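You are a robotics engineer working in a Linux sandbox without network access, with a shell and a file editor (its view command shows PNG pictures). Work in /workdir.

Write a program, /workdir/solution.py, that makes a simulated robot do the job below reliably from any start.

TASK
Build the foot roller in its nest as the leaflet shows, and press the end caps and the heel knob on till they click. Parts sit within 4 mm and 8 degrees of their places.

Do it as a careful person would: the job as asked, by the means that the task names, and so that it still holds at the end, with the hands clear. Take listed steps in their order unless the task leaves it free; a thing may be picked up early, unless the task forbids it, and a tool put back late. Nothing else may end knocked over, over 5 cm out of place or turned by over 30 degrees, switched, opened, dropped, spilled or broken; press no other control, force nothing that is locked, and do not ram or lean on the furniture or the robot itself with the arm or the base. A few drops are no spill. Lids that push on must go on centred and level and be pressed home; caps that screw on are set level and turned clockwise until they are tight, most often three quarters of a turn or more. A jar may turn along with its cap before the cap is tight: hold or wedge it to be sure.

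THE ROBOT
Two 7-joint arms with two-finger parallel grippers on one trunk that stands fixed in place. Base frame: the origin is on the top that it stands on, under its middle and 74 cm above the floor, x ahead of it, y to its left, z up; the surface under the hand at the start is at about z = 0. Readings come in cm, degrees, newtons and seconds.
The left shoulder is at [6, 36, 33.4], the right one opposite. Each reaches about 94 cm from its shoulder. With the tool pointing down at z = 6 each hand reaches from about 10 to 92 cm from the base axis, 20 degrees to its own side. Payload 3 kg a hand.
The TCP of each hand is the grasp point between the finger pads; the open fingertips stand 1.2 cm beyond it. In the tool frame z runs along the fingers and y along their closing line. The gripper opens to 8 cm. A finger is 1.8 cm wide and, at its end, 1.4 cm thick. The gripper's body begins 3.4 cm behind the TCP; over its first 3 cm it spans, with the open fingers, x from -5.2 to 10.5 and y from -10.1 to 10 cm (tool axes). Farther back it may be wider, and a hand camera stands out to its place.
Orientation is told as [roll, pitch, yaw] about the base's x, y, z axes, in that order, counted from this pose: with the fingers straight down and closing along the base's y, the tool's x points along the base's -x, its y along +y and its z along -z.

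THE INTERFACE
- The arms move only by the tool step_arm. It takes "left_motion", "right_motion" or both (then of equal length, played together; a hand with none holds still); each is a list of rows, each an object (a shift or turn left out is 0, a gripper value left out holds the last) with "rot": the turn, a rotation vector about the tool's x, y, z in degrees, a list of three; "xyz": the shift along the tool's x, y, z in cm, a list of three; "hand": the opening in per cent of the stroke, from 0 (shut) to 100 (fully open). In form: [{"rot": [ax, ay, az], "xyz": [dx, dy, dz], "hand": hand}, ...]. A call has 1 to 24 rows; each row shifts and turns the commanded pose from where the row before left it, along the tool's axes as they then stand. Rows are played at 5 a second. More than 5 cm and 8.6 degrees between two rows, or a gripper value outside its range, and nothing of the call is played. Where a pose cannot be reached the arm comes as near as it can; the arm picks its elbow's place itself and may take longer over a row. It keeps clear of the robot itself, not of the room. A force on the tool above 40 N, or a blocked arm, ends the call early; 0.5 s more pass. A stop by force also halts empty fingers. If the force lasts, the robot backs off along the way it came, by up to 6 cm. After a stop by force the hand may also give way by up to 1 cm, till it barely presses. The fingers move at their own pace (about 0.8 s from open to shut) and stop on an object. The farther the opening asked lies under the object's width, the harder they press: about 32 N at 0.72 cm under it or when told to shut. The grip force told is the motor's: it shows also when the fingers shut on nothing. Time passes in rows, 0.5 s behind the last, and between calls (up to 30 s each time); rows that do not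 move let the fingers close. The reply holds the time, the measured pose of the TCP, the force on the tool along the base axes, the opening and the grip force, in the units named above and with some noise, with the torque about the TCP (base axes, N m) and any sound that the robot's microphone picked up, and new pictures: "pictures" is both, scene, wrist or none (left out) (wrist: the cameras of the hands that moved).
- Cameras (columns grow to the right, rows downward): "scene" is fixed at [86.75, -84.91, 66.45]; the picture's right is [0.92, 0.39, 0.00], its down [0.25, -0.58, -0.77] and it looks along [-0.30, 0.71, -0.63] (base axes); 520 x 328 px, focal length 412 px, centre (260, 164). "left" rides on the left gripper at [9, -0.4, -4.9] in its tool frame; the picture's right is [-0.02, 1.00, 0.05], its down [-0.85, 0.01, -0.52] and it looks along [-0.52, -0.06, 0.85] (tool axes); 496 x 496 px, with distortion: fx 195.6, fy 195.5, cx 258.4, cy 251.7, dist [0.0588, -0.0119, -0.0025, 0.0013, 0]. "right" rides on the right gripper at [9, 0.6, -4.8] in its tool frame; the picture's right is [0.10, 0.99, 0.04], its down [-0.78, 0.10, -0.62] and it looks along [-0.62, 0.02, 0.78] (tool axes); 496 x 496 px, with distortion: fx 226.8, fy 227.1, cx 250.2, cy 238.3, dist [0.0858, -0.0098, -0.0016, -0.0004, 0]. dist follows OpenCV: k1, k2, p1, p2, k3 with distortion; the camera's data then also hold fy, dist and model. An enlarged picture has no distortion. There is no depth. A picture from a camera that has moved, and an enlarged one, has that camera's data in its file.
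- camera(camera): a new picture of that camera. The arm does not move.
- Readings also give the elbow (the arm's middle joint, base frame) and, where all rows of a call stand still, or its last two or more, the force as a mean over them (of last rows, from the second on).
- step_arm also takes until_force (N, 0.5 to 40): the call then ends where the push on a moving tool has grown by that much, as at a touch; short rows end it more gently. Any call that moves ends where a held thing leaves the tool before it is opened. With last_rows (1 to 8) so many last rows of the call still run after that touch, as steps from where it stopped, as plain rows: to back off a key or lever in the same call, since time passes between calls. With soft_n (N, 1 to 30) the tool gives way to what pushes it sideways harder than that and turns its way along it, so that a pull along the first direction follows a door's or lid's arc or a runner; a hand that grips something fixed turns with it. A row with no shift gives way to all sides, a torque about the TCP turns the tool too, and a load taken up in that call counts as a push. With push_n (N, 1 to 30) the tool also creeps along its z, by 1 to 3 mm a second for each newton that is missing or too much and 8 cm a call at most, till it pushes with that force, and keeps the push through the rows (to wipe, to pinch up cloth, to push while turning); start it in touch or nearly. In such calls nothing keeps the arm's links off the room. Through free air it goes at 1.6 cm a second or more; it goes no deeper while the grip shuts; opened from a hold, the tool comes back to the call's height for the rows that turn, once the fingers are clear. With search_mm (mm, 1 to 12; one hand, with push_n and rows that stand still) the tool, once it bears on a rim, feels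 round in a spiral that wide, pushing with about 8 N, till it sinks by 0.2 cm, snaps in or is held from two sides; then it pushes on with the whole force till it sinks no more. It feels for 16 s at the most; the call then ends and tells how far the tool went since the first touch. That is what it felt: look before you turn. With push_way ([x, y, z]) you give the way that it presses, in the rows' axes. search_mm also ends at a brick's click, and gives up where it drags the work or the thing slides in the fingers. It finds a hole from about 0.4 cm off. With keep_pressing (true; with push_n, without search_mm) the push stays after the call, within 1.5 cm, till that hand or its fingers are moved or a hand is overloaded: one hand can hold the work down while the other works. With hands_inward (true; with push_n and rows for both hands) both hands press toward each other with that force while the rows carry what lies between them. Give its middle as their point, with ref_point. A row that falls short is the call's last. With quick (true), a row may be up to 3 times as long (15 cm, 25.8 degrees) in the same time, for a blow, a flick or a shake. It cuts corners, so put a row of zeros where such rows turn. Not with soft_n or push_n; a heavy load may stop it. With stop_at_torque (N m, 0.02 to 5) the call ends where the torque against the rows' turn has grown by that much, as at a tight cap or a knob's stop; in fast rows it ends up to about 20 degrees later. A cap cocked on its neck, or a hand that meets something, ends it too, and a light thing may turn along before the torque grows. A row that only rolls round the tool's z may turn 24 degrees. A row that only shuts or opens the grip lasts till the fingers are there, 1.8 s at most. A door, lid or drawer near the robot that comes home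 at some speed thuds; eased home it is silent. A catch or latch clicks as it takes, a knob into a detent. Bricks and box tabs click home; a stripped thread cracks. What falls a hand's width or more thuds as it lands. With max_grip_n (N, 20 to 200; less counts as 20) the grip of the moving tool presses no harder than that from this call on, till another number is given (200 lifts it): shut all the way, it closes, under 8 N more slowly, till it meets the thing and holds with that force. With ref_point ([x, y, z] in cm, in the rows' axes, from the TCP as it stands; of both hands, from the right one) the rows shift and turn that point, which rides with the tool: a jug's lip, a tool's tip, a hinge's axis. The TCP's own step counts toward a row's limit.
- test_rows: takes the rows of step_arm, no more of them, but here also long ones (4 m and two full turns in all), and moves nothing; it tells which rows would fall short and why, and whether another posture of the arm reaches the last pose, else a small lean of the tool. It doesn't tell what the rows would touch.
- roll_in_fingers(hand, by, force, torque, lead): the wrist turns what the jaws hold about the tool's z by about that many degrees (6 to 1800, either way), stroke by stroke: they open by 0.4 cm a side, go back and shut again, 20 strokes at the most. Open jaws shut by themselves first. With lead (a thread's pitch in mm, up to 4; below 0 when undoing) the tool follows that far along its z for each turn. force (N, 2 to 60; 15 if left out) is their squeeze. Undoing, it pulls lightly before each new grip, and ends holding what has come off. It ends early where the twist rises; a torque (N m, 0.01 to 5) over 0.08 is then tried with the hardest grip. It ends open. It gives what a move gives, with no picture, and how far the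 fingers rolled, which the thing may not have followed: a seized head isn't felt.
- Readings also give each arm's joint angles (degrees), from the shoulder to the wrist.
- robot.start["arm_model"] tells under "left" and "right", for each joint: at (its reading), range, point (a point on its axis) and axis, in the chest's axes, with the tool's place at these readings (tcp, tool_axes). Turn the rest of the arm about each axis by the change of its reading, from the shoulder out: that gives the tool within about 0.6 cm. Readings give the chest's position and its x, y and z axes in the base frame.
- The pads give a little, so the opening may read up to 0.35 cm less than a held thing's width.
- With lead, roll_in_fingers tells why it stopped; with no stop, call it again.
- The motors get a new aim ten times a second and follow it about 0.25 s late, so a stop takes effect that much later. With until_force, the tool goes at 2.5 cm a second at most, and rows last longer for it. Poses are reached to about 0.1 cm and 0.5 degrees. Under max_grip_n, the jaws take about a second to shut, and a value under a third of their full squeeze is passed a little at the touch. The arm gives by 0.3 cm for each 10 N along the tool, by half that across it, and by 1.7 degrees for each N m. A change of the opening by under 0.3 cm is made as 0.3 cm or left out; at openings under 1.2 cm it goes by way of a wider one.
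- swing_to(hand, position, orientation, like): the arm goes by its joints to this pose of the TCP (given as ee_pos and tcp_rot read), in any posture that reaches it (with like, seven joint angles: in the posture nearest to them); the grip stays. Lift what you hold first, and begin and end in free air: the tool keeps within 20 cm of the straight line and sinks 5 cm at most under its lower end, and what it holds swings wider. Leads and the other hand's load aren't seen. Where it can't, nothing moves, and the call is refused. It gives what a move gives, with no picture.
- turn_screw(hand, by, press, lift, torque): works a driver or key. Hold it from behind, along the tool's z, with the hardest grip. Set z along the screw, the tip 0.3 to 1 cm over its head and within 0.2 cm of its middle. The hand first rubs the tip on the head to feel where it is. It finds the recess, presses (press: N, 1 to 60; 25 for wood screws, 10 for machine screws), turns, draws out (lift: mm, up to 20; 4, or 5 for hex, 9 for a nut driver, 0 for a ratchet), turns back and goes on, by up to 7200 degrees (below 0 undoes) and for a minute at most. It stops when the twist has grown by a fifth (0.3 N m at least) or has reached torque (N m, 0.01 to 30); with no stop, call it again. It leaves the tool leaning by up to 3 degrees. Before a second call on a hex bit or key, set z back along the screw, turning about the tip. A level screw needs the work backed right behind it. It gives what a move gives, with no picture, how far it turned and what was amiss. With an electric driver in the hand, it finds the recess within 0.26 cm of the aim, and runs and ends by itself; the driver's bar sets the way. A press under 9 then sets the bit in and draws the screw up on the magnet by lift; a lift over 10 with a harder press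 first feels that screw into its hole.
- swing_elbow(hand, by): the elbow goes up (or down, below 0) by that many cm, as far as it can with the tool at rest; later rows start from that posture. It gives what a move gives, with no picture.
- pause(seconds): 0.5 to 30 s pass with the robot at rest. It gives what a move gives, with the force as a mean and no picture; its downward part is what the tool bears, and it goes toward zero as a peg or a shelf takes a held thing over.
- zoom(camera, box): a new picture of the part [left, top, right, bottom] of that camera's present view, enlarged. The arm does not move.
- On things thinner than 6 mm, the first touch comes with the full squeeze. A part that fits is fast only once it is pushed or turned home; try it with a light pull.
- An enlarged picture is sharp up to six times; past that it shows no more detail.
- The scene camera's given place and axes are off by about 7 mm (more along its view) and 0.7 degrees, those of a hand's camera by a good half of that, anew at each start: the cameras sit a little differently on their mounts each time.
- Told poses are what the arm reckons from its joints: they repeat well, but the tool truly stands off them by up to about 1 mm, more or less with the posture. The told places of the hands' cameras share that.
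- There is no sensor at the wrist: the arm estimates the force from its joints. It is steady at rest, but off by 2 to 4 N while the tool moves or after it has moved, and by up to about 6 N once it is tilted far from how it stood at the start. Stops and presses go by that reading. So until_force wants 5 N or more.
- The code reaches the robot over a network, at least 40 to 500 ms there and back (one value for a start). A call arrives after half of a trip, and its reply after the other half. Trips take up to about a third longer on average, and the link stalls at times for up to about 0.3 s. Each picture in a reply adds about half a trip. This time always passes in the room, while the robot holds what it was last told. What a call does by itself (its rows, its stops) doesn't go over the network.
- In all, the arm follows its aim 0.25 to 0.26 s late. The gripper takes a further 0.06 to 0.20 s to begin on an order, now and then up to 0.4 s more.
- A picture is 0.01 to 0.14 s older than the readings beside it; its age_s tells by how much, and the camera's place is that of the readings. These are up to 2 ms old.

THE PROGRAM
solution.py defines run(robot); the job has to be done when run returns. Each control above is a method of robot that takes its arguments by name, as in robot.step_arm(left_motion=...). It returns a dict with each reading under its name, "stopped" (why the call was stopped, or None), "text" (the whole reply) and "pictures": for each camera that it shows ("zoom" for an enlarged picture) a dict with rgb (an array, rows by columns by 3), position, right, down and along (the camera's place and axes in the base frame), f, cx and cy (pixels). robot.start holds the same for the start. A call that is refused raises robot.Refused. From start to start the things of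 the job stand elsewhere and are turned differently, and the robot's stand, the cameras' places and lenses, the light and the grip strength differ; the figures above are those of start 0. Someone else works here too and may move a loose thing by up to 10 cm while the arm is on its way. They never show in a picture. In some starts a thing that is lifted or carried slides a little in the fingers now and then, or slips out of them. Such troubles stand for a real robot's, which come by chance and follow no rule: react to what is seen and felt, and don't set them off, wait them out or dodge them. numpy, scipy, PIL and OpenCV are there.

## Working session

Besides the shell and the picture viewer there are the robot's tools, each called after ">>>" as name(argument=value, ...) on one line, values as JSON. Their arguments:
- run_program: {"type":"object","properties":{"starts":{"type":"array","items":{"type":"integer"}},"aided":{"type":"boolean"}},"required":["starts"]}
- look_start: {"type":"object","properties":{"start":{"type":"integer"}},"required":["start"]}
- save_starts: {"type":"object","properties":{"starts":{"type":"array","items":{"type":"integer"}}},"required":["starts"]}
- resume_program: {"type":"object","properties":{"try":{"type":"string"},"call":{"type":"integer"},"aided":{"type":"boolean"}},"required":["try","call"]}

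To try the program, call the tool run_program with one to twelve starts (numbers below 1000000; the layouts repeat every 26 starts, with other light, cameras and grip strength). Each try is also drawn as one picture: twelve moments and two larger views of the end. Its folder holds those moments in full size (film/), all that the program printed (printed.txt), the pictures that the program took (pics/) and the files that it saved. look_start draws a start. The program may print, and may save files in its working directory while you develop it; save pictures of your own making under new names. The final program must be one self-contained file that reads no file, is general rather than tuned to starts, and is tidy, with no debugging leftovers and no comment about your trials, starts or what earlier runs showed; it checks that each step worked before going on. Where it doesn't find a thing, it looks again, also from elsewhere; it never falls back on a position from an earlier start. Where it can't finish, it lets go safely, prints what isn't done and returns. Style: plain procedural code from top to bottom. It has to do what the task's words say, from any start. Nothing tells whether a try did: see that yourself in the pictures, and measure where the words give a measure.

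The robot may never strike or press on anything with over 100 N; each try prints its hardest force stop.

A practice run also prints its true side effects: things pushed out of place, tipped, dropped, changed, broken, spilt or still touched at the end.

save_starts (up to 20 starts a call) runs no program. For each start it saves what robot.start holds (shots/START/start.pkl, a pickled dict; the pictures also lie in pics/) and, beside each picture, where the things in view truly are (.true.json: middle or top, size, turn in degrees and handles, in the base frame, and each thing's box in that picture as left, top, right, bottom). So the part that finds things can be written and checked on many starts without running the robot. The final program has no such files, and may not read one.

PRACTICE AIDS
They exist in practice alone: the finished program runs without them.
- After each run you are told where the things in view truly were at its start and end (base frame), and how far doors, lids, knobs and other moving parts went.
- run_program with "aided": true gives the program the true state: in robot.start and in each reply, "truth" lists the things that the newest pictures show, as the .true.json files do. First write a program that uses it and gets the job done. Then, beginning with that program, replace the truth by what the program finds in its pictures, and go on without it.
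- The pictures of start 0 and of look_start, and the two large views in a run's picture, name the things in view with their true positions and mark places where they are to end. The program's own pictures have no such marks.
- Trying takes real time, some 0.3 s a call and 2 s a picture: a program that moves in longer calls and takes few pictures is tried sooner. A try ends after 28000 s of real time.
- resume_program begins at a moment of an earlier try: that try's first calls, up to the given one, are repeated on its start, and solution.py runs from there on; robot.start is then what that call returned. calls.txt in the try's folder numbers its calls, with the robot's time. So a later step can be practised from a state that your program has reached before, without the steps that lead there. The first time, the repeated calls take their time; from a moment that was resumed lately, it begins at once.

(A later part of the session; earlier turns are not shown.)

```bash
cd /workdir && cat src/6_job.py; cat src/dbg.py; cat build.sh
```

```text
# ---------------------------------------------------------------- the steps of the job

def refit_frame(view, seek=False):
    """Measures the frame anew, as it can creep; tells whether the picture was good for that."""
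    before = dict(WORK)
    share = fit_frame([view], [3, 3, 0.05, 3, 0] if seek else [0.3, 0.3, 0.05, 0.5, 0], (0.4, 0.25, 0.12), seek)
    log("   refit", share, (WORK["origin"] - before["origin"]) @ WORK["axes"], heading_of(before["axes"][:, 0])); keep(view, "refit", before=before) #D
    if share < 0.85:
        WORK.update(before)
    return share >= 0.85


def review(robot, parts):
    """Looks at the frame from above, from both sides if need be; returns the parts that don't show."""
    for hand in sorted(HANDS, key=lambda hand: norm(pose(hand)[0] - WORK["origin"])):
        headings = [SIDE[hand] * heading for heading in (-90, -60, -120, 90, 60, 120, 0, 180)]
        view = look_at(robot, hand, to_base([-2.5, 0, 2]), headings, [22, 28], frame_ball())
        if view:
            if not refit_frame(view):
                refit_frame(view, seek=True)
            parts = [part for part in parts if not shows(view, part)]
            log("  review", hand, [show(p) for p in parts]) #D
            if not parts:
                break
    return parts


def slot_y(slot):
    return WALL_IN - (slot + 0.5) * ROLLER_LENGTH


def row_of(x):
    """The rollers that the leaflet shows in a row, from the side where the axle goes in."""
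    return [{"kind": kind, "centre": to_base((x, slot_y(slot), ROLLER_Z)), "axis": WORK["axes"][:, 1], "slot": slot}
            for slot, kind in enumerate(PATTERN[ROWS.index(x)])]


def close_up(robot, hand, x):
    """Pushes a row's first three rollers together with the shut fingers, to make room for the fourth."""
    axes = tool_axes(np.copysign(90, heading_of(pose(hand)[1][:, 0])))
    touch = to_base((x, slot_y(2.5), ROLLER_Z)) + WORK["axes"] @ [0, -0.9, 0.9]
    ahead = WORK["axes"][:, 1]
    set_jaws(robot, hand, 0)
    glide(robot, hand, touch - 0.8 * ahead + 3 * Z, axes)
    if glide(robot, hand, touch - 0.8 * ahead, step=0.4, until_force=8):
        glide(robot, hand, touch + 0.3 * ahead, step=0.1, until_force=7)
        log("  closed up", (pose(hand)[0] - touch) @ WORK["axes"], force(hand) @ WORK["axes"]) #D
        glide(robot, hand, touch - 0.7 * ahead)
    rise(robot, hand)


def place_roller(robot, kind, x, slot):
    """Lowers a roller into its row, a little short of its place, and slides it up to its neighbour."""
    last = any(part.get("fitted") == (x, slot + 1) for part in PARTS) or slot == 3
    entry = slot_y(slot) - (0.2 if last else 0.5)
    goal = {"hands": ("right", "left"), "axis": Y, "headings": (90, -90), "lean": 15,
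            "way": [(x, entry, 7.0), (x, entry, ROLLER_Z + 0.3)]}
    hand = fetch(robot, kind, goal)
    if not hand:
        return False
    refit_frame(snap(robot, hand, frame_ball()))
    low, on_wall = ROLLER_Z + 0.12, WALL_TOP + 1.7
    for _ in range(7):
        move_load(robot, hand, (x, entry, 6.7), Y)
        move_load(robot, hand, (x, entry, low), Y, 0.2, until_force=8)
        if holds(hand) and low + 0.35 < load_at(hand)[2] < on_wall - 0.2:
            move_load(robot, hand, (x, entry, low), Y, 0.2, until_force=16)
        if not holds(hand):
            return False
        height = load_at(hand)[2]
        log("  lowered", entry, load_at(hand), force(hand)) #D
        if height < low + 0.35:
            if not last:
                move_load(robot, hand, (x, slot_y(slot) + 0.35, low + 0.05), Y, 0.1, until_force=7)
            done = let_go(robot, hand, fitted=(x, slot))
            if done and slot == 2 and not last:
                close_up(robot, hand, x)
            return done
        entry += 0.1 if slot == 3 and abs(height - on_wall) < 0.17 else -0.1 if last else -0.35
        move_load(robot, hand, load_at(hand) * [1, 1, 0] + 6.7 * Z, Y)
    set_down(robot, hand)
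    return False


def fill_row(robot, x):
    """Lays in a row's rollers, and again those that a look from above then doesn't show."""
    survey(robot, COLOURS, STORES["brown"])
    missing = row_of(x)
    for _ in range(3):
        for roller in missing:
            PARTS[:] = [part for part in PARTS if part.get("fitted") != (x, roller["slot"])]
            if not any(place_roller(robot, roller["kind"], x, roller["slot"]) for _ in range(3)):
                break
        missing = review(robot, row_of(x))
        if not missing:
            return True
    return False


def sight_axle(robot, hand, point):
    """Holds an axle's tip before the frame's wall, where it shows plainly, to see how the axle points."""
    level = HELD[hand]["axis"]
    for droop in (0, 5, -5):
        HELD[hand]["axis"] = turn(Y, droop) @ level
        move_load(robot, hand, point, -Y)
        if not holds(hand):
            return
        place, axes = pose(hand)
        axle = carried(HELD[hand], place, axes)
        tip = axle["centre"] + WORK["scale"] * (AXLE_TIP - 0.7) * axle["axis"]
        shifts = np.array(list(product(np.arange(-0.6, 0.6, 0.03), [0], np.arange(-1.3, 1.3, 0.03))))
        view = snap(robot, hand, np.array([[*tip, 2.5]]))
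        seen, strength = disc_at(view, tip + shifts @ WORK["axes"].T, 0.36, Z)
        true_of(robot, axle); keep(view, "tip", fit=dict(axle, axis=unit(seen - axle["centre"]))); log("   tip", droop, (seen - tip) @ WORK["axes"], strength, "err", err_of(dict(axle, axis=unit(seen - axle["centre"])), WORK["axes"])) #D
        if strength > 0.4:
            level = unit(seen - axle["centre"]) @ axes
            break
    HELD[hand]["axis"] = level


def place_axle(robot, x):
    """Threads an axle through the near wall, the row of rollers and the far wall."""
    home = WALL_OUT + 1.03
    start = WALL_OUT + AXLE_TIP + 0.8
    goal = {"hands": ("left", "right"), "axis": -Y, "headings": (90,), "lean": 25,
            "way": [(x, start + 1, HOLE_Z + 2.5)] + [(x, y, HOLE_Z) for y in np.linspace(start, home + 0.3, 10)]}
    survey(robot, ("axle", "knob", "cap"), STORES["axle"])
    hand = fetch(robot, "axle", goal)
    if not hand:
        return False
    y = start
    for count, (dx, dz) in enumerate(NUDGES):
        if count % 3 == 0 and y == start and holds(hand):
            sight_axle(robot, hand, (x + 1.4, start + 0.6, HOLE_Z - 0.2))
        move_load(robot, hand, (x + dx, y, HOLE_Z + dz), -Y)
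        for point, step, limit in (((x + dx, start - 3, HOLE_Z + dz), 0.2, 8),
                                   ((x + dx, home + 3.5, HOLE_Z + dz), 0.5, 12),
                                   ((x + dx / 2, home - 0.1, HOLE_Z + dz / 2), 0.25, 12)):
            if point[1] < y and not move_load(robot, hand, point, -Y, step, until_force=limit):
                break
        if not holds(hand):
            return False
        log("  pushed", dx, dz, load_at(hand), force(hand) @ WORK["axes"]) #D
        if load_at(hand)[1] < home + 0.35:
            return let_go(robot, hand, fitted=True)
        y = load_at(hand)[1] + 1 if load_at(hand)[1] < start - 2 else start
        move_load(robot, hand, (x + dx, y, HOLE_Z + dz), -Y)
    move_load(robot, hand, (x, start + 1, HOLE_Z), -Y)
    set_down(robot, hand)
    return False


def press(robot, ways, clicks):
    """Presses with each hand along its way, harder and harder, till one more click is heard; then eases off."""
    rest = {hand: force(hand) for hand in ways}
    first = {hand: pose(hand)[0] for hand in ways}
    for wanted in [4] * 3 + list(range(6, 33, 2)) + [32] * 3:
        if NOW["clicks"] > clicks or sum((pose(hand)[0] - first[hand]) @ way for hand, way in ways.items()) > 1.5:
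            break
        lacking = {hand: wanted + (force(hand) - rest[hand]) @ way for hand, way in ways.items()}
        if not play(robot, {hand: [(ORDERED[hand][0] + np.clip(lacking[hand] / 35, -0.1, 0.2) * way, ORDERED[hand][1])]
                            for hand, way in ways.items()}):
            break
        log("   press", wanted, *[np.r_[-(force(h) - rest[h]) @ w, (pose(h)[0] - first[h]) @ w] for h, w in ways.items()]) #D
    play(robot, {hand: line_to(hand, pose(hand)[0] - 0.05 * way, ORDERED[hand][1], 5) for hand, way in ways.items()})


def back_axle(robot, hand, x):
    """Sets the side of the shut fingers behind an axle's head."""
    beside = body_balls(OTHER[hand], joints(OTHER[hand]))
    touch = to_base((x, WALL_OUT + 2.05, HOLE_Z)) + WORK["axes"] @ [0, 0.95, 0.1]
    away = WORK["axes"][:, 1]
    way = [touch + 2 * away + HOVER * Z, touch + 1.5 * away, touch + 0.5 * away]
    for roll, lean, heading in product((0, 15, -15, 30, -30), (0, 8, 16), (90, 70, 110)):
        axes = tool_axes(heading, lean, roll)
        q = reach(hand, [(place, axes) for place in way], 0, beside=beside)
        if q is not None:
            set_jaws(robot, hand, 0)
            log("  back", roll, lean, heading, q.round()) #D
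            if travel(robot, hand, q, alone=False) and glide(robot, hand, way[1], axes, until_force=10):
                glide(robot, hand, touch, axes, 0.2, until_force=7)
                return True
    log("  no backing pose") #D
    return False


def seat(robot, hand, goal, backing=None):
    """Slips the load on at the end of the goal's way and presses it home; tells whether it clicked.

    On a rim it feels for the hole. After a miss it backs off and looks at the load again.
    """
    home, axis, clicks = goal["way"][-1], goal["axis"], NOW["clicks"]
    way = WORK["axes"] @ axis
    for _ in range(3):
        move_load(robot, hand, home - 1.7 * axis, axis)
        move_load(robot, hand, home - 0.3 * axis, axis, 0.12, until_force=8)
        if holds(hand) and (home - load_at(hand)) @ axis > 0.65:
            log("  on rim", load_at(hand) - home) #D
            play(robot, {hand: [ORDERED[hand]] * 3}, push_n=10, push_way=(way @ pose(hand)[1]).tolist(), search_mm=4)
            ORDERED[hand] = pose(hand)
        if not holds(hand):
            return False
        log("  slipped on", load_at(hand) - home, force(hand) @ WORK["axes"]) #D
        if norm(home - load_at(hand)) < 0.75:
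            press(robot, {hand: way, backing: -way} if backing else {hand: way}, clicks)
        if NOW["clicks"] > clicks:
            return True
        glide(robot, hand, pose(hand)[0] - 1.5 * way, step=0.3, until_force=15)
        if move_load(robot, hand, goal["way"][0], axis, until_force=15):
            inspect(robot, hand)
    return False


def place_cap(robot, x):
    """Slips a cap on an axle's tip and presses it home against the other hand.

    The way starts over the bare board, against which the cap shows well in the fingers.
    """
    home = np.array([x, -WALL_OUT - 1.2, HOLE_Z - 0.07])
    home = home + OFFSET[[0, 2, 1]] #D
    goal = {"hands": ("right",), "axis": Y, "headings": (-90,), "lean": 20,
            "way": [home + [0, -13, 1.5], home - 2.5 * Y, home]}
    survey(robot, ("knob", "cap"), STORES["cap"])
    hand = fetch(robot, "cap", goal)
    if not hand:
        return False
    other = OTHER[hand]
    if move_load(robot, hand, goal["way"][1], Y) and back_axle(robot, other, x):
        clicked = seat(robot, hand, goal, other)
        glide(robot, other, pose(other)[0] + WORK["axes"][:, 1])
        rise(robot, other)
        if clicked:
            return let_go(robot, hand, fitted=True)
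    set_down(robot, hand)
    return False


def place_knob(robot):
    """Sets the knob's peg in the socket and presses it home."""
    home = SOCKET + 2.45 * Z
    home = home + OFFSET #D
    goal = {"hands": ("left", "right"), "axis": -Z, "headings": (90, -90, 60, -60, 120, -120, 30, -30, 0), "lean": 46,
            "way": [home + 4 * Z, home]}
    survey(robot, ("knob",), STORES["knob"])
    hand = fetch(robot, "knob", goal)
    if not hand:
        return False
    if seat(robot, hand, goal):
        return let_go(robot, hand, fitted=True)
    set_down(robot, hand)
    return False


def build(robot):
    """Takes the leaflet's steps in their order; returns what is left undone, if anything."""
    if not measure_frame(robot):
        return "everything, as the frame was not found"
    survey(robot, ("axle", "knob", "cap"), STORES["axle"])
    survey(robot, ("knob", "cap"), STORES["cap"])
    for p in PARTS: log("   ", show(p)) #D
    for number, x in enumerate(ROWS, 1):
        if not fill_row(robot, x):
            return f"the rollers of row {number}, and all steps after them"
        if not any(place_axle(robot, x) for _ in range(3)):
            return f"the axle of row {number}, and all steps after it"
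    for number, x in enumerate(ROWS, 1):
        review(robot, [])
        if not any(place_cap(robot, x) for _ in range(3)):
            return f"the end cap of row {number}, and all steps after it"
    review(robot, [])
    if not any(place_knob(robot) for _ in range(3)):
        return "the heel knob"
    if review(robot, [roller for x in ROWS for roller in row_of(x)] + [part for part in PARTS if part["kind"] == "knob" and part.get("fitted")]):
        return "the last look does not show every roller and the knob in its place"
    return None


def run(robot):
    note(robot.start)
    load_arms(robot.start)
    load_eyes(robot.start)
    undone = guarded(robot, build) #D
    #F undone = build(robot)
    for hand in sorted(HANDS, key=lambda hand: norm(pose(hand)[0] - WORK["origin"])):
        park(robot, hand)
    final(robot) #D
    print("Not done: " + undone if undone else "The foot roller is built.")




import pickle, builtins, time, traceback
SHOTS=[]; TRUE=[None]; np.set_printoptions(precision=2,suppress=True,linewidth=250)
def log(*a):
    with open('log.txt','a') as f: builtins.print('%6.1f'%NOW.get('t',0),*[np.round(x,2) if isinstance(x,(np.ndarray,float)) else x for x in a],file=f)
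def keep(view,tag,**kw):
    v={k:x for k,x in view.items() if k!='tints'}
    SHOTS.append(dict(v,tag=tag,t=NOW['t'],rgb=cv2.imencode('.png',view['rgb'])[1],WORK=dict(WORK),PARTS=[dict(p) for p in PARTS],HELD=dict(HELD),board=EYE.get(view['camera'],{}).get('board'),**kw)); return view
def dump(robot):
    pickle.dump(dict(shots=SHOTS,truth=robot.start.get('truth'),WORK=WORK,EYE=EYE,ARM=ARM,PARTS=PARTS),open('shots.pkl','wb'))
def show(p): return '%s %s h%.0f d%.0f s%.2f'%(p['kind'],to_work(p['centre']).round(2),heading_of(p['axis']),90-angle(p['axis'],-Z),p.get('score',0))
def mid(p): return p['centre']+(p['axis']*7.88*WORK['scale'] if p['kind']=='axle' else 0)
def true_of(robot,p):
    T=[t for t in LAST.get('truth') or [] if norm(mid(p)-t['centre'])<2.5 and {'axle':'roller axle'}.get(p['kind'],p['kind']) in t['name']]
    TRUE[0]=min(T,key=lambda t:norm(mid(p)-t['centre'])) if T else None
    return TRUE[0]
def err_of(p,axes):
    t=TRUE[0]
    return None if t is None else np.r_[(mid(p)-t['centre'])@axes,(np.degrees(np.arctan2(p['axis'][1],p['axis'][0]))-t['yaw'])%180-90,t.get('tilt',0)]
LAST={}
def guarded(robot,f):
    zoom=robot.zoom
    def z(**k):
        r=zoom(**k); LAST['truth']=r.get('truth'); return r
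    robot.zoom=z
    try: return f(robot)
    except Exception: log(traceback.format_exc()); return 'EXCEPTION '+traceback.format_exc()[-300:]
def final(robot):
    try:
        for hand,h in (('right',[-60,-90,-30]),('left',[60,90,30])):
            if hand in HELD: continue
            v=look_at(robot,hand,to_base([-2.5,0,2]),h,[22],frame_ball())
            if v: keep(v,'final')
        for t in sorted(LAST.get('truth') or [],key=lambda t:(-round(to_work(np.array(t['centre']))[0]/3),-to_work(np.array(t['centre']))[1])): log('END',t['name'],to_work(np.array(t['centre'])),(t['yaw']+heading_of(X)+90)%180-90,t.get('tilt'))
        park(robot,'left')
    except Exception: log(traceback.format_exc())
    log('cpu',time.process_time()); dump(robot)
OFFSET=np.zeros(3)
#!/bin/bash
# ./build.sh dev | final
cd /workdir
if [ "$1" = final ]; then cat src/[0-9]_*.py | grep -v '#D$' | sed 's/#F //' > solution.py
else cat src/[0-9]_*.py src/dbg.py $2 > solution.py; fi
python3 -m py_compile solution.py && wc -l solution.py
```

```bash
cd /workdir && cat src/2_see.py src/4_parts.py
```

```text
# ---------------------------------------------------------------- pictures

def as_view(picture, camera):
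    """A picture with its camera's axes, and the hands as they stood, since they hide things."""
    axes = Rotation.from_matrix(np.c_[picture["right"], picture["down"], picture["along"]]).as_matrix()
    view = dict(picture, camera=camera, told=(np.array(picture["position"], float), axes),
                hands={hand: (*pose(hand), opening(hand)) for hand in HANDS})
    return corrected(view, EYE[camera]["error"] if camera in EYE else np.zeros(6))


def corrected(view, error):
    place, axes = view["told"]
    return dict(view, place=place + axes @ error[:3], axes=axes @ turn(error[3:]))


def load_eyes(start):
    for hand in HANDS:
        view, (place, axes) = as_view(start["pictures"][hand], hand), pose(hand)
        EYE[hand] = dict(view, place=(view["place"] - place) @ axes, axes=axes.T @ view["axes"],
                         error=np.zeros(6))


def project(view, points):
    x, y, z = np.moveaxis((points - view["place"]) @ view["axes"], -1, 0)
    z = np.maximum(z, 0.4 * np.hypot(x, y) + 1e-6)
    x, y = x / z, y / z
    if view.get("dist") is not None:
        k1, k2, p1, p2, k3 = view["dist"]
        r = x * x + y * y
        gain = 1 + r * (k1 + r * (k2 + r * k3))
        x, y = (x * gain + 2 * p1 * x * y + p2 * (r + 2 * x * x),
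                y * gain + 2 * p2 * x * y + p1 * (r + 2 * y * y))
    return np.stack([view["f"] * x + view["cx"], view.get("fy", view["f"]) * y + view["cy"]], -1)


def sample(image, pixels):
    grid = pixels.reshape(len(pixels), -1, 2).astype(np.float32)
    values = cv2.remap(image, grid, None, cv2.INTER_LINEAR, borderMode=cv2.BORDER_REPLICATE)
    return values.reshape(pixels.shape[:-1] + image.shape[2:]).astype(float)


def unhidden(points, eye, boxes):
    """Which points the eye sees past all boxes."""
    ray = eye - points + 1e-9
    clear = np.ones(points.shape[:-1], bool)
    for low, high in boxes:
        a, b = (low + 0.02 - points) / ray, (high - 0.02 - points) / ray
        enter, leave = np.minimum(a, b).max(-1), np.maximum(a, b).min(-1)
        clear &= (enter > leave) | (leave < 0) | (enter > 1)
    return clear


def past_hands(points, eye, hands, camera):
    clear = np.ones(points.shape[:-1], bool)
    for hand, (place, axes, width) in hands.items():
        boxes = [((-2.1, -10.3, -11), (2.1, 10.3, -3.2))]
        for inner, outer, tip in ((-0.05, 1.55, 1.2), (0.6, 2.8, -0.6)):
            boxes += [((-0.97, width / 2 + inner, -4), (0.97, width / 2 + outer, tip)),
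                      ((-0.97, -width / 2 - outer, -4), (0.97, -width / 2 - inner, tip))]
        if hand != camera:
            boxes += [((-5.3, -2.2, -10), (11.6, 2.2, -3.8)), ((-5, -5, -30), (5, 5, -10))]
        clear &= unhidden((points - place) @ axes, (eye - place) @ axes, np.array(boxes))
    return clear


def in_picture(view, pixels):
    return ((pixels > 2) & (pixels < np.array(view["rgb"].shape[1::-1]) - 3)).all(-1)


def in_sight(view, points):
    return in_picture(view, project(view, points)) & past_hands(points, view["place"], view["hands"], view["camera"])


def snap(robot, hand, balls=None):
    """A picture from a hand's camera: all that it sees, or enlarged round balls (x, y, z, radius)."""
    eye, (place, axes) = EYE[hand], pose(hand)
    size = len(eye["rgb"])
    middle, half = np.full(2, size / 2), size / 2
    if balls is not None:
        points = (balls[:, :3] - place) @ axes - eye["axes"] @ eye["error"][:3]
        rims = project(eye, np.vstack([point + radius * circle_round(unit(point - eye["place"]))
                                       for point, radius in zip(points, balls[:, 3])])).clip(0, size)
        half = np.clip(0.5 * np.ptp(rims, axis=0).max(), size / 11, size / 2)
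        middle = np.clip((rims.min(0) + rims.max(0)) / 2, half, size - half)
    box = [int(round(v)) for v in (*(middle - half), *(middle + half))]
    return as_view(robot.zoom(camera=hand, box=box)["pictures"]["zoom"], hand)


def lookout(hand, target, headings, leans, distances):
    """A posture from which the hand's camera has the target ahead of its fingers, or None."""
    for distance, heading, lean in product(distances, headings, leans):
        axes = tool_axes(heading, *lean)
        eye = target - distance * axes @ [-0.45, 0, 0.89]
        q = reach(hand, [(eye - axes @ EYE[hand]["place"], axes)], 8, margin=2)
        if q is not None:
            return q
    return None


def plan_view(view, origin, axes, xs, ys):
    """The picture laid on a plane, as logarithms of its colours, and where it shows the plane."""
    points = origin + xs[:, None, None] * axes[:, 0] + ys[:, None] * axes[:, 1]
    return np.log(sample(view["rgb"], project(view, points)) + 6), in_sight(view, points)


# ---------------------------------------------------------------- finding the frame and the leaflet

def best_fit(views, origin, yaws, cell, spread, rate):
    """Tries places within spread of origin, and yaws; rate judges them by the tints of rectangles."""
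    count, margin = int(spread / cell), int(45 / cell)
    grid = cell * np.arange(-count - margin, count + margin + 1)
    tints = 0
    for view in views:
        colour, seen = plan_view(view, origin, np.eye(3), grid, grid)
        red, green, blue = np.moveaxis(colour, -1, 0)
        tints += np.dstack([(green - red).clip(-0.05, 0.25), (red - blue).clip(0.2, 1), seen]) * seen[..., None]
    found = []
    for yaw in yaws:
        spin = cv2.getRotationMatrix2D((count + margin,) * 2, -float(yaw), 1)
        sums = cv2.integral(cv2.warpAffine(tints, spin, tints.shape[:2]))

        def corner(x, y):
            i, j = margin + int(x / cell), margin + int(y / cell)
            return sums[i:i + 2 * count, j:j + 2 * count]

        def mean(tint, *rectangles):
            total = sum(corner(x0, y0) + corner(x1, y1) - corner(x0, y1) - corner(x1, y0)
                        for x0, x1, y0, y1 in rectangles)
            return total[..., ("green", "warm").index(tint)] / (total[..., 2] + 20)

        score = rate(mean)
        i, j = np.unravel_index(score.argmax(), score.shape)
        shift = cell * np.array([i - count - 0.5, j - count - 0.5, 0])
        found.append((score[i, j], origin + turn(Z, yaw) @ shift, turn(Z, yaw)))
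    return max(found, key=lambda fit: fit[0])


def find_board(views):
    """The board on the green table, with the warm wood of the frame in its middle."""
    def rate(mean):
        outside = mean("green", (-23, -20, -37, 39), (11, 14, -37, 39), (-20, 11, -40, -37), (-20, 11, 39, 42))
        inside = mean("green", (-20, -17, -37, 39), (8, 11, -37, 39), (-17, 8, -37, -34), (-17, 8, 36, 39))
        bare = np.maximum(mean("warm", (-14, 9, -16, -10)), mean("warm", (-7, 9, 10, 30)))
        return np.maximum(outside - inside, 0) * (mean("warm", (-14, 9, -7, 7)) - bare)

    _, origin, axes = best_fit(views, np.array([55.0, -5, 0.5]), range(-90, 90, 2), 1.0, 30, rate)
    WORK.update(origin=origin, axes=axes, scale=1.0)


def find_leaflet(views):
    """The leaflet's foot: a pale strip on the green table behind the board."""
    def rate(mean):
        around = mean("green", (0, 2.5, -20, 20), (-2.5, 0, -25, -21), (-2.5, 0, 21, 25))
        return around - mean("green", (-2.5, 0, -20.5, 20.5))

    yaws = np.arange(-24, 25) - heading_of(X)
    WORK["leaflet"] = best_fit(views, to_base([-35, 4, TABLE_Z]), yaws, 0.5, 13, rate)[1:]


# ---------------------------------------------------------------- finding the parts

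def raw_tints(view):
    image = np.log(cv2.GaussianBlur(view["rgb"], (0, 0), 0.7) + np.float32(6))
    return image @ np.array([[1, 0, 0], [-1, 1, 1], [0, -1, 0]], np.float32)


def note_board_colour(views):
    bare = to_base([(x, y, 0) for x in range(-18, 11) for y in range(-35, 38) if abs(y) > 10])
    for hand in HANDS:
        samples = [sample(raw_tints(view), project(view, bare))[in_sight(view, bare)]
                   for view in views if view["camera"] == hand]
        EYE[hand]["board"] = np.median(np.vstack(samples), 0).astype(np.float32)


def tints(view):
    """Each pixel's red over green, green over blue and brightness, counted from the board's colour."""
    if "tints" not in view:
        view["tints"] = raw_tints(view) - EYE[view["camera"]]["board"]
    return view["tints"]


def likeness(tint, kind):
    """How much pixels look like a kind of part: near 1 on the part, near 0 on the lit board."""
    red, _, light = np.moveaxis(tint, -1, 0)
    return -1.5 * red - 0.5 if kind in ("teal", "knob") else 1.5 * red.clip(0) - 0.5 * light.clip(-2, 0.3)


def in_frame(x, y):
    return abs(y) < WALL_IN and -14.2 < x < 9.1


def ground_at(x, y):
    if in_frame(x, y):
        return 1.017
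    return 0.0 if -19.8 < x < 11 and -35.8 < y < 38.8 else TABLE_Z


def resting(kind, x, y, heading, dip=None):
    """A part that rests at a place, its axis dipping as it does by itself unless dip is given."""
    dip = {"knob": 14.0}.get(kind, 0.0) if dip is None else dip
    along, radius = np.vstack(SHAPES[kind]).T
    height = (along * np.sin(np.radians(dip)) + radius * np.cos(np.radians(dip))).max()
    return {"kind": kind, "centre": to_base([x, y, ground_at(x, y) + height + (0.2 if kind == "axle" else 0.04)]),
            "axis": WORK["axes"] @ turn(Z, heading) @ turn(Y, dip) @ X}


def outline(view, part):
    """For each piece of a part: points on its outline as the view shows it, and their outward normals."""
    circle, rims = circle_round(part["axis"]), []
    for piece in pieces(part["kind"]):
        cloud = np.vstack([part["centre"] + along * part["axis"] + radius * circle for along, radius in piece])
        pixels = project(view, cloud)
        hull = cv2.convexHull(pixels.astype(np.float32), returnPoints=False).ravel()
        hull = np.r_[hull, hull[0]]
        sides = np.diff(pixels[hull], axis=0)
        way = np.r_[0, np.cumsum(norm(sides))]
        stops = (np.arange(64) + 0.5) * way[-1] / 64
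        points = np.array([np.interp(stops, way, values) for values in cloud[hull].T]).T
        rims.append((points, project(view, points), unit(sides)[np.searchsorted(way, stops) - 1, ::-1] * [1, -1]))
    shown = []
    for points, pixels, normals in rims:
        keep = in_sight(view, points)
        for other, edge, outward in rims:
            if other is not points:
                keep &= ((pixels[:, None] - edge) * outward).sum(-1).max(1) > 1
        shown.append((points[keep], normals[keep]))
    return shown


def match_outline(view, points, normals, span, radius):
    """Where, across an outline, the colours inside it give way to those outside, and how plainly."""
    pixels = project(view, points)
    zoom = view["f"] / ((points - view["place"]) @ view["axes"][:, 2])
    span = max(span, 2 / zoom.mean())
    steps = np.linspace(-2, 2, 49) * span
    lines = pixels[:, None] + (zoom[:, None] * steps)[..., None] * normals[:, None]
    tint = sample(tints(view), lines)
    cells = tuple(np.moveaxis((tint - np.median(tint, (0, 1))) / [0.05, 0.12, 0.2] + 16, -1, 0).clip(0, 31).astype(int))
    counts = []
    for members in ((steps < 0) & (steps > -1.6 * radius), steps > 0):
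        count = np.zeros((32, 32, 32), np.float32)
        np.add.at(count, cells, members / members.sum())
        counts.append(gaussian_filter(count, 0.8, truncate=2.5)[cells] + 1e-4)
    inside = counts[0] / (counts[0] + counts[1])
    fall = -gaussian_filter1d(inside, 4, axis=1, order=1, mode="nearest") * 10
    nudge = max(1.0, 0.06 * zoom.mean()) * normals[:, None]
    sharp = norm((sample(tints(view), lines + nudge) - sample(tints(view), lines - nudge)) * [2, 0.5, 1])
    best = (fall * (0.3 + np.tanh(sharp / 0.5)) * np.exp(-0.5 * (steps / span) ** 2)).argmax(1)
    plain = (fall / 0.6).clip(0, 1) * np.tanh(sharp / 0.25)
    each = np.arange(len(points))
    return lines[each, best], zoom, plain[each, best]


def edge_strength(view, kind, points, normals, step):
    """From -1 to 1: how sharply a part's colour ends at points, going along their normals."""
    nudge = normals * max(1.0, step * view["f"] / np.mean((points - view["place"]) @ view["axes"][:, 2]))
    inner, outer = [likeness(sample(tints(view), project(view, points) + d), kind) for d in (-nudge, nudge)]
    return np.tanh((inner - outer) / 0.25)


def bore_darkness(view, part):
    """Which end of the part the camera faces, and how much darker its middle is than the rest of it."""
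    end = np.sign((view["place"] - part["centre"]) @ part["axis"])
    middle = part["centre"] + end * pieces(part["kind"])[0][-1, 0] * part["axis"]
    inner, outer = [sample(tints(view), project(view, middle + radius * circle_round(part["axis"])))[:, 2]
                    for radius in (0.2, 0.68)]
    return end, np.percentile(outer, 30) - np.percentile(inner, 30)


def skin(view, part):
    """The tints of a patch on the side of a part that faces the camera, its rows along the axis."""
    kind = part["kind"]
    _, across, front = basis(part["axis"], view["place"] - part["centre"]).T
    round_, along = np.linspace(-0.7, 0.7, 30)[:, None], np.linspace(-0.1 if kind in ("cap", "axle") else -0.7, 0.7, 30)
    patch = along[:, None, None] * part["axis"] + np.sin(round_) * across + np.cos(round_) * front
    return sample(tints(view), project(view, part["centre"] + (0.25 if kind == "knob" else 0.48) * width_of(kind) * patch))


def shows(view, part):
    """Whether a fitted roller or knob is there: the teal ones by their colour, the brown ones by their ribs."""
    tint = skin(view, part)
    if part["kind"] != "brown":
        return np.median(likeness(tint, part["kind"])) > 0.3
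    light = tint[..., 2].mean(1)
    ribs = abs(np.fft.rfft((light - light.mean()) * np.hanning(len(light))))[4]
    return ribs > 0.5 and np.median(likeness(tint, "teal")) < 0.3


def surface_score(view, part):
    """How well the colour, its edge, the ribs or flutes and, on a cap, the bore agree with the part's pose."""
    kind, tint = part["kind"], skin(view, part)
    points, normals = outline(view, part)[0]
    if len(points) < 12:
        return 0.0
    rims = part["centre"] + np.array([0.92, 0.98, 1.04])[:, None, None] * (points - part["centre"])
    score = np.clip(edge_strength(view, kind, rims, normals, 0.07).max(0).mean() / 0.75, 0, 1)
    score *= np.clip(np.median(likeness(tint, kind)) / 0.3, 0, 1)
    if kind not in ("knob", "axle"):
        ribs, flutes = [np.diff(tint[..., 2].mean(axis)).var() + 1e-5 for axis in (1, 0)]
        score *= 0.6 + 0.4 * (ribs if kind == "brown" else flutes) / (ribs + flutes)
        if kind == "brown":
            score *= 0.5 + 0.5 * np.tanh(ribs / 0.002)
    if kind == "cap" and abs(unit(view["place"] - part["centre"]) @ part["axis"]) > 0.4:
        end, darkness = bore_darkness(view, part)
        score *= 0.85 + 0.15 * end * np.tanh(8 * (darkness - 0.3))
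    return score


def shifted(part, axes, change):
    return dict(part, centre=part["centre"] + axes @ change[:3], axis=turn(axes @ change[3:]) @ part["axis"])


def fit_part(view, guess, axes, doubt):
    """Fits a part to its outline, within the doubt of three shifts and three turns along axes.

    The result's score, from 0 to 1, tells how well outline and colour agree with the picture.
    """
    change, score = np.zeros(6), 0.0
    for span in (0.4, 0.25, 0.15, 0.12):
        part, matches = shifted(guess, axes, change), []
        for piece, (points, normals) in zip(pieces(part["kind"]), outline(view, part)):
            if len(points) > 5:
                offsets = (points - part["centre"]) @ turn(axes @ change[3:])
                matches.append((offsets, normals, *match_outline(view, points, normals, span, piece[:, 1].max())))
        if not matches:
            return dict(guess, score=0.0)
        offsets, normals, pixels, zoom, plain = map(np.concatenate, zip(*matches))

        def residuals(values):
            points = guess["centre"] + axes @ values[:3] + offsets @ turn(axes @ values[3:]).T
            return ((project(view, points) - pixels) * normals).sum(1) / zoom

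        change = robust_fit(residuals, change, doubt, span / 3, 100 * plain ** 2)
        score = np.mean(plain * np.exp(-(residuals(change) / 0.15) ** 2))
    part = shifted(guess, axes, change)
    return dict(part, score=score * surface_score(view, part))


def fit_resting(view, guess):
    lift, tilt = {"axle": (0.08, 1.5), "knob": (0.15, 5)}.get(guess["kind"], (0.06, 1.5))
    return fit_part(view, guess, np.eye(3), [1, 1, lift, tilt, tilt, 20])


def slide(view, guess, shifts):
    """Of the guess's shifts, the one at which its colour ends most plainly along its outline."""
    points, normals = outline(view, guess)[0]
    if len(points) < 12:
        return dict(guess, score=0.0)
    score = edge_strength(view, guess["kind"], points + shifts[:, None], normals, 0.14).mean(1)
    return dict(guess, centre=guess["centre"] + shifts[score.argmax()], score=score.max())


def shaft_from(view, head):
    """Which way a level steel shaft leads from a head, and how much of it shows."""
    ways = np.array([turn(Z, degrees) @ X for degrees in range(360)])
    points = head + ways[:, None] * np.linspace(1.8, 15.5, 28)[:, None] * WORK["scale"]
    across = unit(np.cross(ways[:, None], points - view["place"]))
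    left, middle, right = [sample(tints(view), project(view, points + d * across))[..., :2] for d in (-0.8, 0, 0.8)]
    differs = np.minimum(norm(middle - left), norm(middle - right))
    seen = in_sight(view, points)
    steel = (differs / 0.12).clip(0, 1) * (-middle.sum(-1) / 0.12).clip(0, 1) * seen
    strength = gaussian_filter1d(steel.sum(1) / (seen.sum(1) + 4), 0.7, mode="wrap")
    return ways[strength.argmax()], strength.max()


def disc_at(view, centres, radius, up):
    """Round which centre the wood of the frame begins at that radius on the upper side, and how plainly."""
    ring = circle_round(unit(centres.mean(0) - view["place"]))
    ring = radius * WORK["scale"] * ring[ring @ up > -0.3]
    inner, outer = [sample(tints(view), project(view, centres[:, None] + size * ring)) for size in (0.8, 1.2)]
    strength = np.tanh((outer - inner) @ [4, 4, 0]).mean(1) * in_sight(view, centres)
    return centres[strength.argmax()], strength.max()


def find_near(view, kind, x, y):
    """The part of this kind that best explains the picture within 1.5 cm of a place."""
    shifts = np.array(list(product(np.arange(-1.5, 1.6, 0.15), np.arange(-1.5, 1.6, 0.15), [0])))
    shape = "cap" if kind == "axle" else kind
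    headings = range(0, 180 if kind in COLOURS else 360, 12 if kind == "knob" else 30)
    guesses = [resting(shape, x, y, heading) for heading in headings]
    if kind != "knob" or np.hypot(x - HOLDER[0], y - HOLDER[1]) < 2:
        guesses += [resting(shape, x, y, 0, dip) for dip in (90, -90)[:1 + (kind == "cap")]]
    guesses = sorted((slide(view, guess, shifts) for guess in guesses), key=lambda part: -part["score"])
    if kind == "axle":
        way, strength = shaft_from(view, guesses[0]["centre"])
        guess = slide(view, resting(kind, *to_work(guesses[0]["centre"])[:2], heading_of(way)), shifts / 3)
        return fit_resting(view, guess) if strength > 0.4 else dict(guess, score=0.0)
    fits = []
    for guess in guesses[:31 if kind == "knob" else 5]:
        x, y, _ = to_work(guess["centre"])
        fits.append(fit_resting(view, resting(kind, x, y, heading_of(guess["axis"]), 90 - angle(guess["axis"], -Z))))
    return max(fits, key=lambda part: part["score"] - 0.04 * abs(part["axis"][2]))


def known(view, part):
    """Whether what looks like a new part is the knob's holder or a part that was seen before."""
    for other in PARTS:
        apart = other["centre"] - part["centre"]
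        if other.get("fitted"):
            apart = np.cross(apart, unit(part["centre"] - view["place"]))
        if norm(apart) < 0.35 * (width_of(part["kind"]) + width_of(other["kind"])):
            return True
    return part["kind"] != "knob" and norm((to_work(part["centre"]) - HOLDER)[:2]) < 1.2


def find_parts(view, kinds, middle, size):
    """Replaces what is known of the loose parts within size of middle by what the view shows."""
    def within(part):
        rim = part["centre"] + 0.8 * circle_round(Z)
        return (abs(to_work(part["centre"])[:2] - middle) < size).all() and in_sight(view, rim).all()

    PARTS[:] = [part for part in PARTS if part.get("fitted") or part["kind"] not in kinds or not within(part)]
    xs, ys = [np.arange(at - half - 3, at + half + 3, 0.2) for at, half in zip(middle, size)]
    points = to_base(np.dstack(np.meshgrid(xs, ys, [1.4], indexing="ij")))
    tint = sample(tints(view), project(view, points))
    seen = in_sight(view, points) & (xs < 14)[:, None] & (leaflet_gap(points + Z) > 0)
    for kind in kinds:
        like, cells = likeness(tint, kind).clip(0, 1.5), width_of(kind) / 0.2
        blob = gaussian_filter(like, cells / 4) - gaussian_filter(like, cells * 0.8)
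        peaks = np.argwhere((blob == cv2.dilate(blob, np.ones((9, 9)))) & (blob > 0.12) & seen)
        peaks = sorted(peaks, key=lambda peak: -blob[tuple(peak)])[:14]
        for part in sorted((find_near(view, kind, xs[i], ys[j]) for i, j in peaks), key=lambda part: -part["score"]):
            surplus = sum(other["kind"] == kind and misses(other) < 3 for other in PARTS) >= COUNT[kind]
            if part["score"] > SURE + 0.25 * surplus and within(part) and not known(view, part):
                PARTS.append(part)
```

```bash
cd /workdir && cat src/3_frame.py; cat dev/t_plan.py; cat ed.py; cat lg.sh
```

```text
def line_marks(a, b, count):
    """Points along an edge, each with the edge's direction."""
    points = np.linspace(a, b, count)
    return np.c_[points, np.tile(unit(points[1] - points[0]), (count, 1))]


def frame_marks():
    marks = [line_marks((x, -5, 1.017), (x, 5, 1.017), 10) for x in (-14.21, 9.068)]
    for side in (-1, 1):
        marks.append(line_marks((-6, side * WALL_OUT, 0), (4.5, side * WALL_OUT, 0), 8))
        for y in (side * WALL_IN, side * WALL_OUT):
            marks += [line_marks((-7.5, y, WALL_TOP), (7.5, y, WALL_TOP), 16),
                      line_marks((-13.4, y, WALL_LOW), (-10.4, y, WALL_LOW), 5),
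                      line_marks((-9.57, y, 2.665), (-8.8, y, 3.542), 3),
                      line_marks((9.084, y, 0.8), (9.084, y, 2.8), 3),
                      line_marks((-14.269, y, 0.5), (-14.269, y, 1.5), 2)]
        for x, (dx, z) in product(ROWS, ((0.756, 1.017), (1.653, 1.923))):
            marks.append(line_marks((x + side * dx, -4.5, z), (x + side * dx, 4.5, z), 6))
    ring = np.array([turn(Z, degrees)[:, :2].T.ravel() for degrees in range(0, 360, 20)])
    marks += [np.c_[SOCKET + radius * ring[:, :3], ring[:, 3:]] for radius in (0.605, 1.525)]
    return np.vstack(marks)


def pad_marks(view):
    """The outer and the lower edge of the black pads of the hand that took the picture."""
    place, axes, width = view["hands"][view["camera"]]
    y = width / 2
    marks = np.vstack([line_marks((0.87, side * (y + y0), z0), (0.87, side * (y + y1), z1), 3)
                       for side in (-1, 1) for y0, z0, y1, z1 in ((0.96, -0.3, 0.96, 0.6), (0.3, 1, 0.75, 1))])
    return place + marks[:, :3] @ axes.T, marks[:, 3:] @ axes.T


def marks_in_sight(view):
    marks = frame_marks()
    marks = marks[unhidden(marks[:, :3], to_work(view["place"]), FRAME_BOXES)]
    points = to_base(marks[:, :3])
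    clear = in_sight(view, points)
    for part in PARTS + [carried(load, *view["hands"][hand][:2]) for hand, load in HELD.items()]:
        miss = norm(np.cross(unit(points - view["place"]), part["centre"] - view["place"]))
        clear &= miss > 0.7 * width_of(part["kind"])
    return points[clear], marks[clear, 3:] @ WORK["axes"].T


def with_normals(view, points, ways):
    pixels = project(view, points)
    return pixels, unit(project(view, points + 0.01 * ways) - pixels)[:, ::-1] * [1, -1]


def contrast(slope):
    grey = slope.mean(-1)
    return np.hypot(grey, 2 * norm(slope - grey[..., None]))


def match_edges(view, points, ways, span):
    """For each point, the nearest strong edge within span: which have one, where, and its normal."""
    pixels, normals = with_normals(view, points, ways)
    far = max(2.0, span * view["f"] / np.median(norm(points - view["place"])))
    steps = np.arange(-far - 2, far + 2, 0.25)
    lines = pixels[:, None] + steps[:, None] * normals[:, None]
    beside = (normals[:, ::-1] * [1.5, -1.5])[:, None]
    colours = np.mean([sample(view["rgb"], lines + i * beside) for i in (-1, 0, 1)], 0)
    strength = contrast(4 * gaussian_filter1d(colours, 3.2, axis=1, order=1))
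    peaks = (strength >= np.roll(strength, 1, 1)) & (strength > np.roll(strength, -1, 1))
    score = strength * peaks * np.exp(-(steps / far) ** 2) * (abs(steps) < far + 1)
    return (score.max(1) > 2) & in_picture(view, pixels), lines[np.arange(len(lines)), score.argmax(1)], normals


def moved_frame(points, change):
    """Frame points after a shift, a turn and a change of scale."""
    return WORK["origin"] + change[:3] + (1 + change[4]) * (points - WORK["origin"]) @ turn(Z, change[3]).T


def seek_frame(view):
    """The change of the frame's pose, within some centimetres, that best lays its edges on the picture."""
    points, ways = marks_in_sight(view)
    _, normals = with_normals(view, points, ways)
    sight = WORK["origin"] - view["place"]
    blur = 0.1 * view["f"] / norm(sight)
    image = np.log(view["rgb"] + np.float32(20))
    down, right = [gaussian_filter(image, (1.2, 1.2, 0), order=order) for order in ((1, 0, 0), (0, 1, 0))]
    maps = np.array([gaussian_filter(np.tanh(25 * contrast(np.cos(t) * right + np.sin(t) * down)), blur)
                     for t in np.arange(8) * np.pi / 8])
    maps -= np.roll(maps, 4, 0)
    facing = np.round(np.arctan2(normals[:, 1], normals[:, 0]) * 8 / np.pi).astype(int) % 8
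    shifts = np.array(list(product(np.arange(-4.5, 4.6, 0.25), np.arange(-4.5, 4.6, 0.25), [0])))
    found = []
    for yaw, depth in product(np.arange(-4.5, 5, 1.5), np.arange(-0.1, 0.11, 0.04)):
        change = np.r_[depth * sight, yaw, 0]
        pixels = project(view, moved_frame(points, change) + shifts[:, None])
        pixels = pixels.round().astype(int).clip(0, len(image) - 1)
        score = maps[facing, pixels[..., 1], pixels[..., 0]].mean(1)
        found.append((score.max(), change + np.r_[shifts[score.argmax()], 0, 0]))
    return max(found, key=lambda fit: fit[0])[1]


def robust_fit(residuals, start, doubt, tolerance, weights):
    """Values that make the residuals small, outliers aside, and that stay near 0 within their doubt."""
    values, free = np.array(start, float), np.flatnonzero(doubt)
    pull = 1 / np.array(doubt, float)[free] ** 2
    for _ in range(3):
        miss = residuals(values)
        slopes = np.array([(residuals(values + nudge) - miss) / 1e-4 for nudge in 1e-4 * np.eye(len(values))[free]])
        step = np.zeros(len(free))
        for _ in range(6):
            rest = miss + step @ slopes
            trust = weights / (1 + (rest / max(tolerance, 1.5 * np.median(abs(rest)))) ** 2)
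            step -= np.linalg.solve((slopes * trust) @ slopes.T + np.diag(pull),
                                    (slopes * trust) @ rest + pull * (values[free] + step))
        values[free] += step
    return values


def fit_frame(views, doubt, spans, seek=False, eyes=False):
    """Fits the frame's pose and scale to its edges; with eyes, also the errors of the hands' cameras.

    Returns the share of the edges that the pictures show where they then should be.
    """
    share = 0.0
    for span in spans:
        matches = []
        for view in views:
            view = corrected(view, EYE[view["camera"]]["error"])
            points, ways = marks_in_sight(view)
            if len(points) < 25:
                continue
            guess = moved_frame(points, seek_frame(view)) if seek else points
            matches.append((view, True, points, *match_edges(view, guess, ways, span)))
            if eyes and not seek:
                points, ways = pad_marks(view)
                matches.append((view, False, points, *match_edges(view, points, ways, span)))
        if not matches:
            return 0.0

        def residuals(change):
            errors, out = dict(zip(HANDS, change[5:].reshape(2, 6))), []
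            for view, on_frame, points, _, pixels, normals in matches:
                view = corrected(view, EYE[view["camera"]]["error"] + errors[view["camera"]])
                miss = project(view, moved_frame(points, change) if on_frame else points) - pixels
                out.append((miss * normals).sum(1) * (20 if on_frame else 10) / view["f"])
            return np.concatenate(out)

        weights = np.concatenate([found * (50 if on_frame else 2000) for _, on_frame, _, found, _, _ in matches])
        change = robust_fit(residuals, np.zeros(17), [*doubt] + [0.5 * eyes] * 12, span / 3, weights)
        share = np.mean((abs(residuals(change)) < 0.1) & (weights > 0))
        WORK.update(origin=WORK["origin"] + change[:3], axes=turn(Z, change[3]) @ WORK["axes"],
                    scale=WORK["scale"] * (1 + change[4]))
        for hand, error in zip(HANDS, change[5:].reshape(2, 6)):
            EYE[hand]["error"] = EYE[hand]["error"] + error
        seek = False
    return share


exec(open('lib.py').read())
from multiprocessing import Pool
import os
ZN={'rollers':(COLOURS,(-4,-26),(18,13)),'axles':(('axle',),(-8,20),(18,13)),'caps':(('knob','cap'),(-4,39),(18,13))}
GO={}
def fetch(robot,kind,goal): GO['g']=goal
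def survey(*a): pass
def one(n):
    D=load14(n);f='dev/parts%d.pkl'%n
    if os.path.exists(f): PARTS[:]=pickle.load(open(f,'rb'))
    else:
        for t in ZN: find_parts([v for v in D['shots'] if v['tag']==t][0],*ZN[t])
        pickle.dump(PARTS,open(f,'wb'))
    out='%d yaw %.0f'%(n,-heading_of(X))
    for p in list(PARTS):
        k=p['kind']
        if k in COLOURS: place_roller(None,k,ROWS[len(out)%3],3)
        else: {'axle':place_axle,'cap':place_cap}[k](None,ROWS[len(out)%3]) if k!='knob' else place_knob(None)
        t=time.process_time();plan,stage=plan_move(p,GO['g'],True);t=time.process_time()-t
        if k in COLOURS and plan and not stage and plan[0]=='right' and plan[2][1][2,2]<-.99: continue
        out+=' | %s%s %s'%(k[0],to_work(p['centre'])[:2].round().astype(int) if not plan or k=='knob' else '',plan and plan[0][0]+'%d'%angle(plan[2][1][:,2],-Z)+(' j%d'%plan[1][2] if abs(plan[1][2])>12 else ''))+(' S' if stage else '')+(' %.0fs'%t if t>3 else '')
    return out
for r in Pool(2).map(one,N14): print(r)
import glob
def sub(old,new,count=1):
    hits=[f for f in glob.glob('/workdir/src/*.py') if old in open(f).read() and '/e' not in f]
    assert len(hits)==1,(hits,old)
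    s=open(hits[0]).read(); assert count==0 or s.count(old)==count,(s.count(old),old)
    open(hits[0],'w').write(s.replace(old,new))
def fn(name,new):
    """replace a whole top-level function"""
    import re
    hits=[f for f in glob.glob('/workdir/src/[0-9d]*.py') if re.search(r'^def %s\('%name,open(f).read(),re.M)]
    assert len(hits)==1,(hits,name)
    s=open(hits[0]).read();i=re.search(r'^def %s\('%name,s,re.M).start();m=re.search(r'\n\n\n(?=\S)|\n*\Z',s[i:]);j=i+m.start()
    open(hits[0],'w').write(s[:i]+new.strip('\n')+s[j:] if new.strip() else s[:i]+s[i+m.end():])
#!/bin/bash
# lg.sh run t0 t1 : log lines in a time range
awk -v a=$2 -v b=$3 '($1+0>=a && $1+0<=b) || $1+0==0' runs/$1/log.txt | grep -v ' END ' | sed -E 's/ +/ /g; s/\[ /[/g; s/ \]/]/g; s/stopped in row //; s/ hand\)//' | cut -c1-${4:-170}
```

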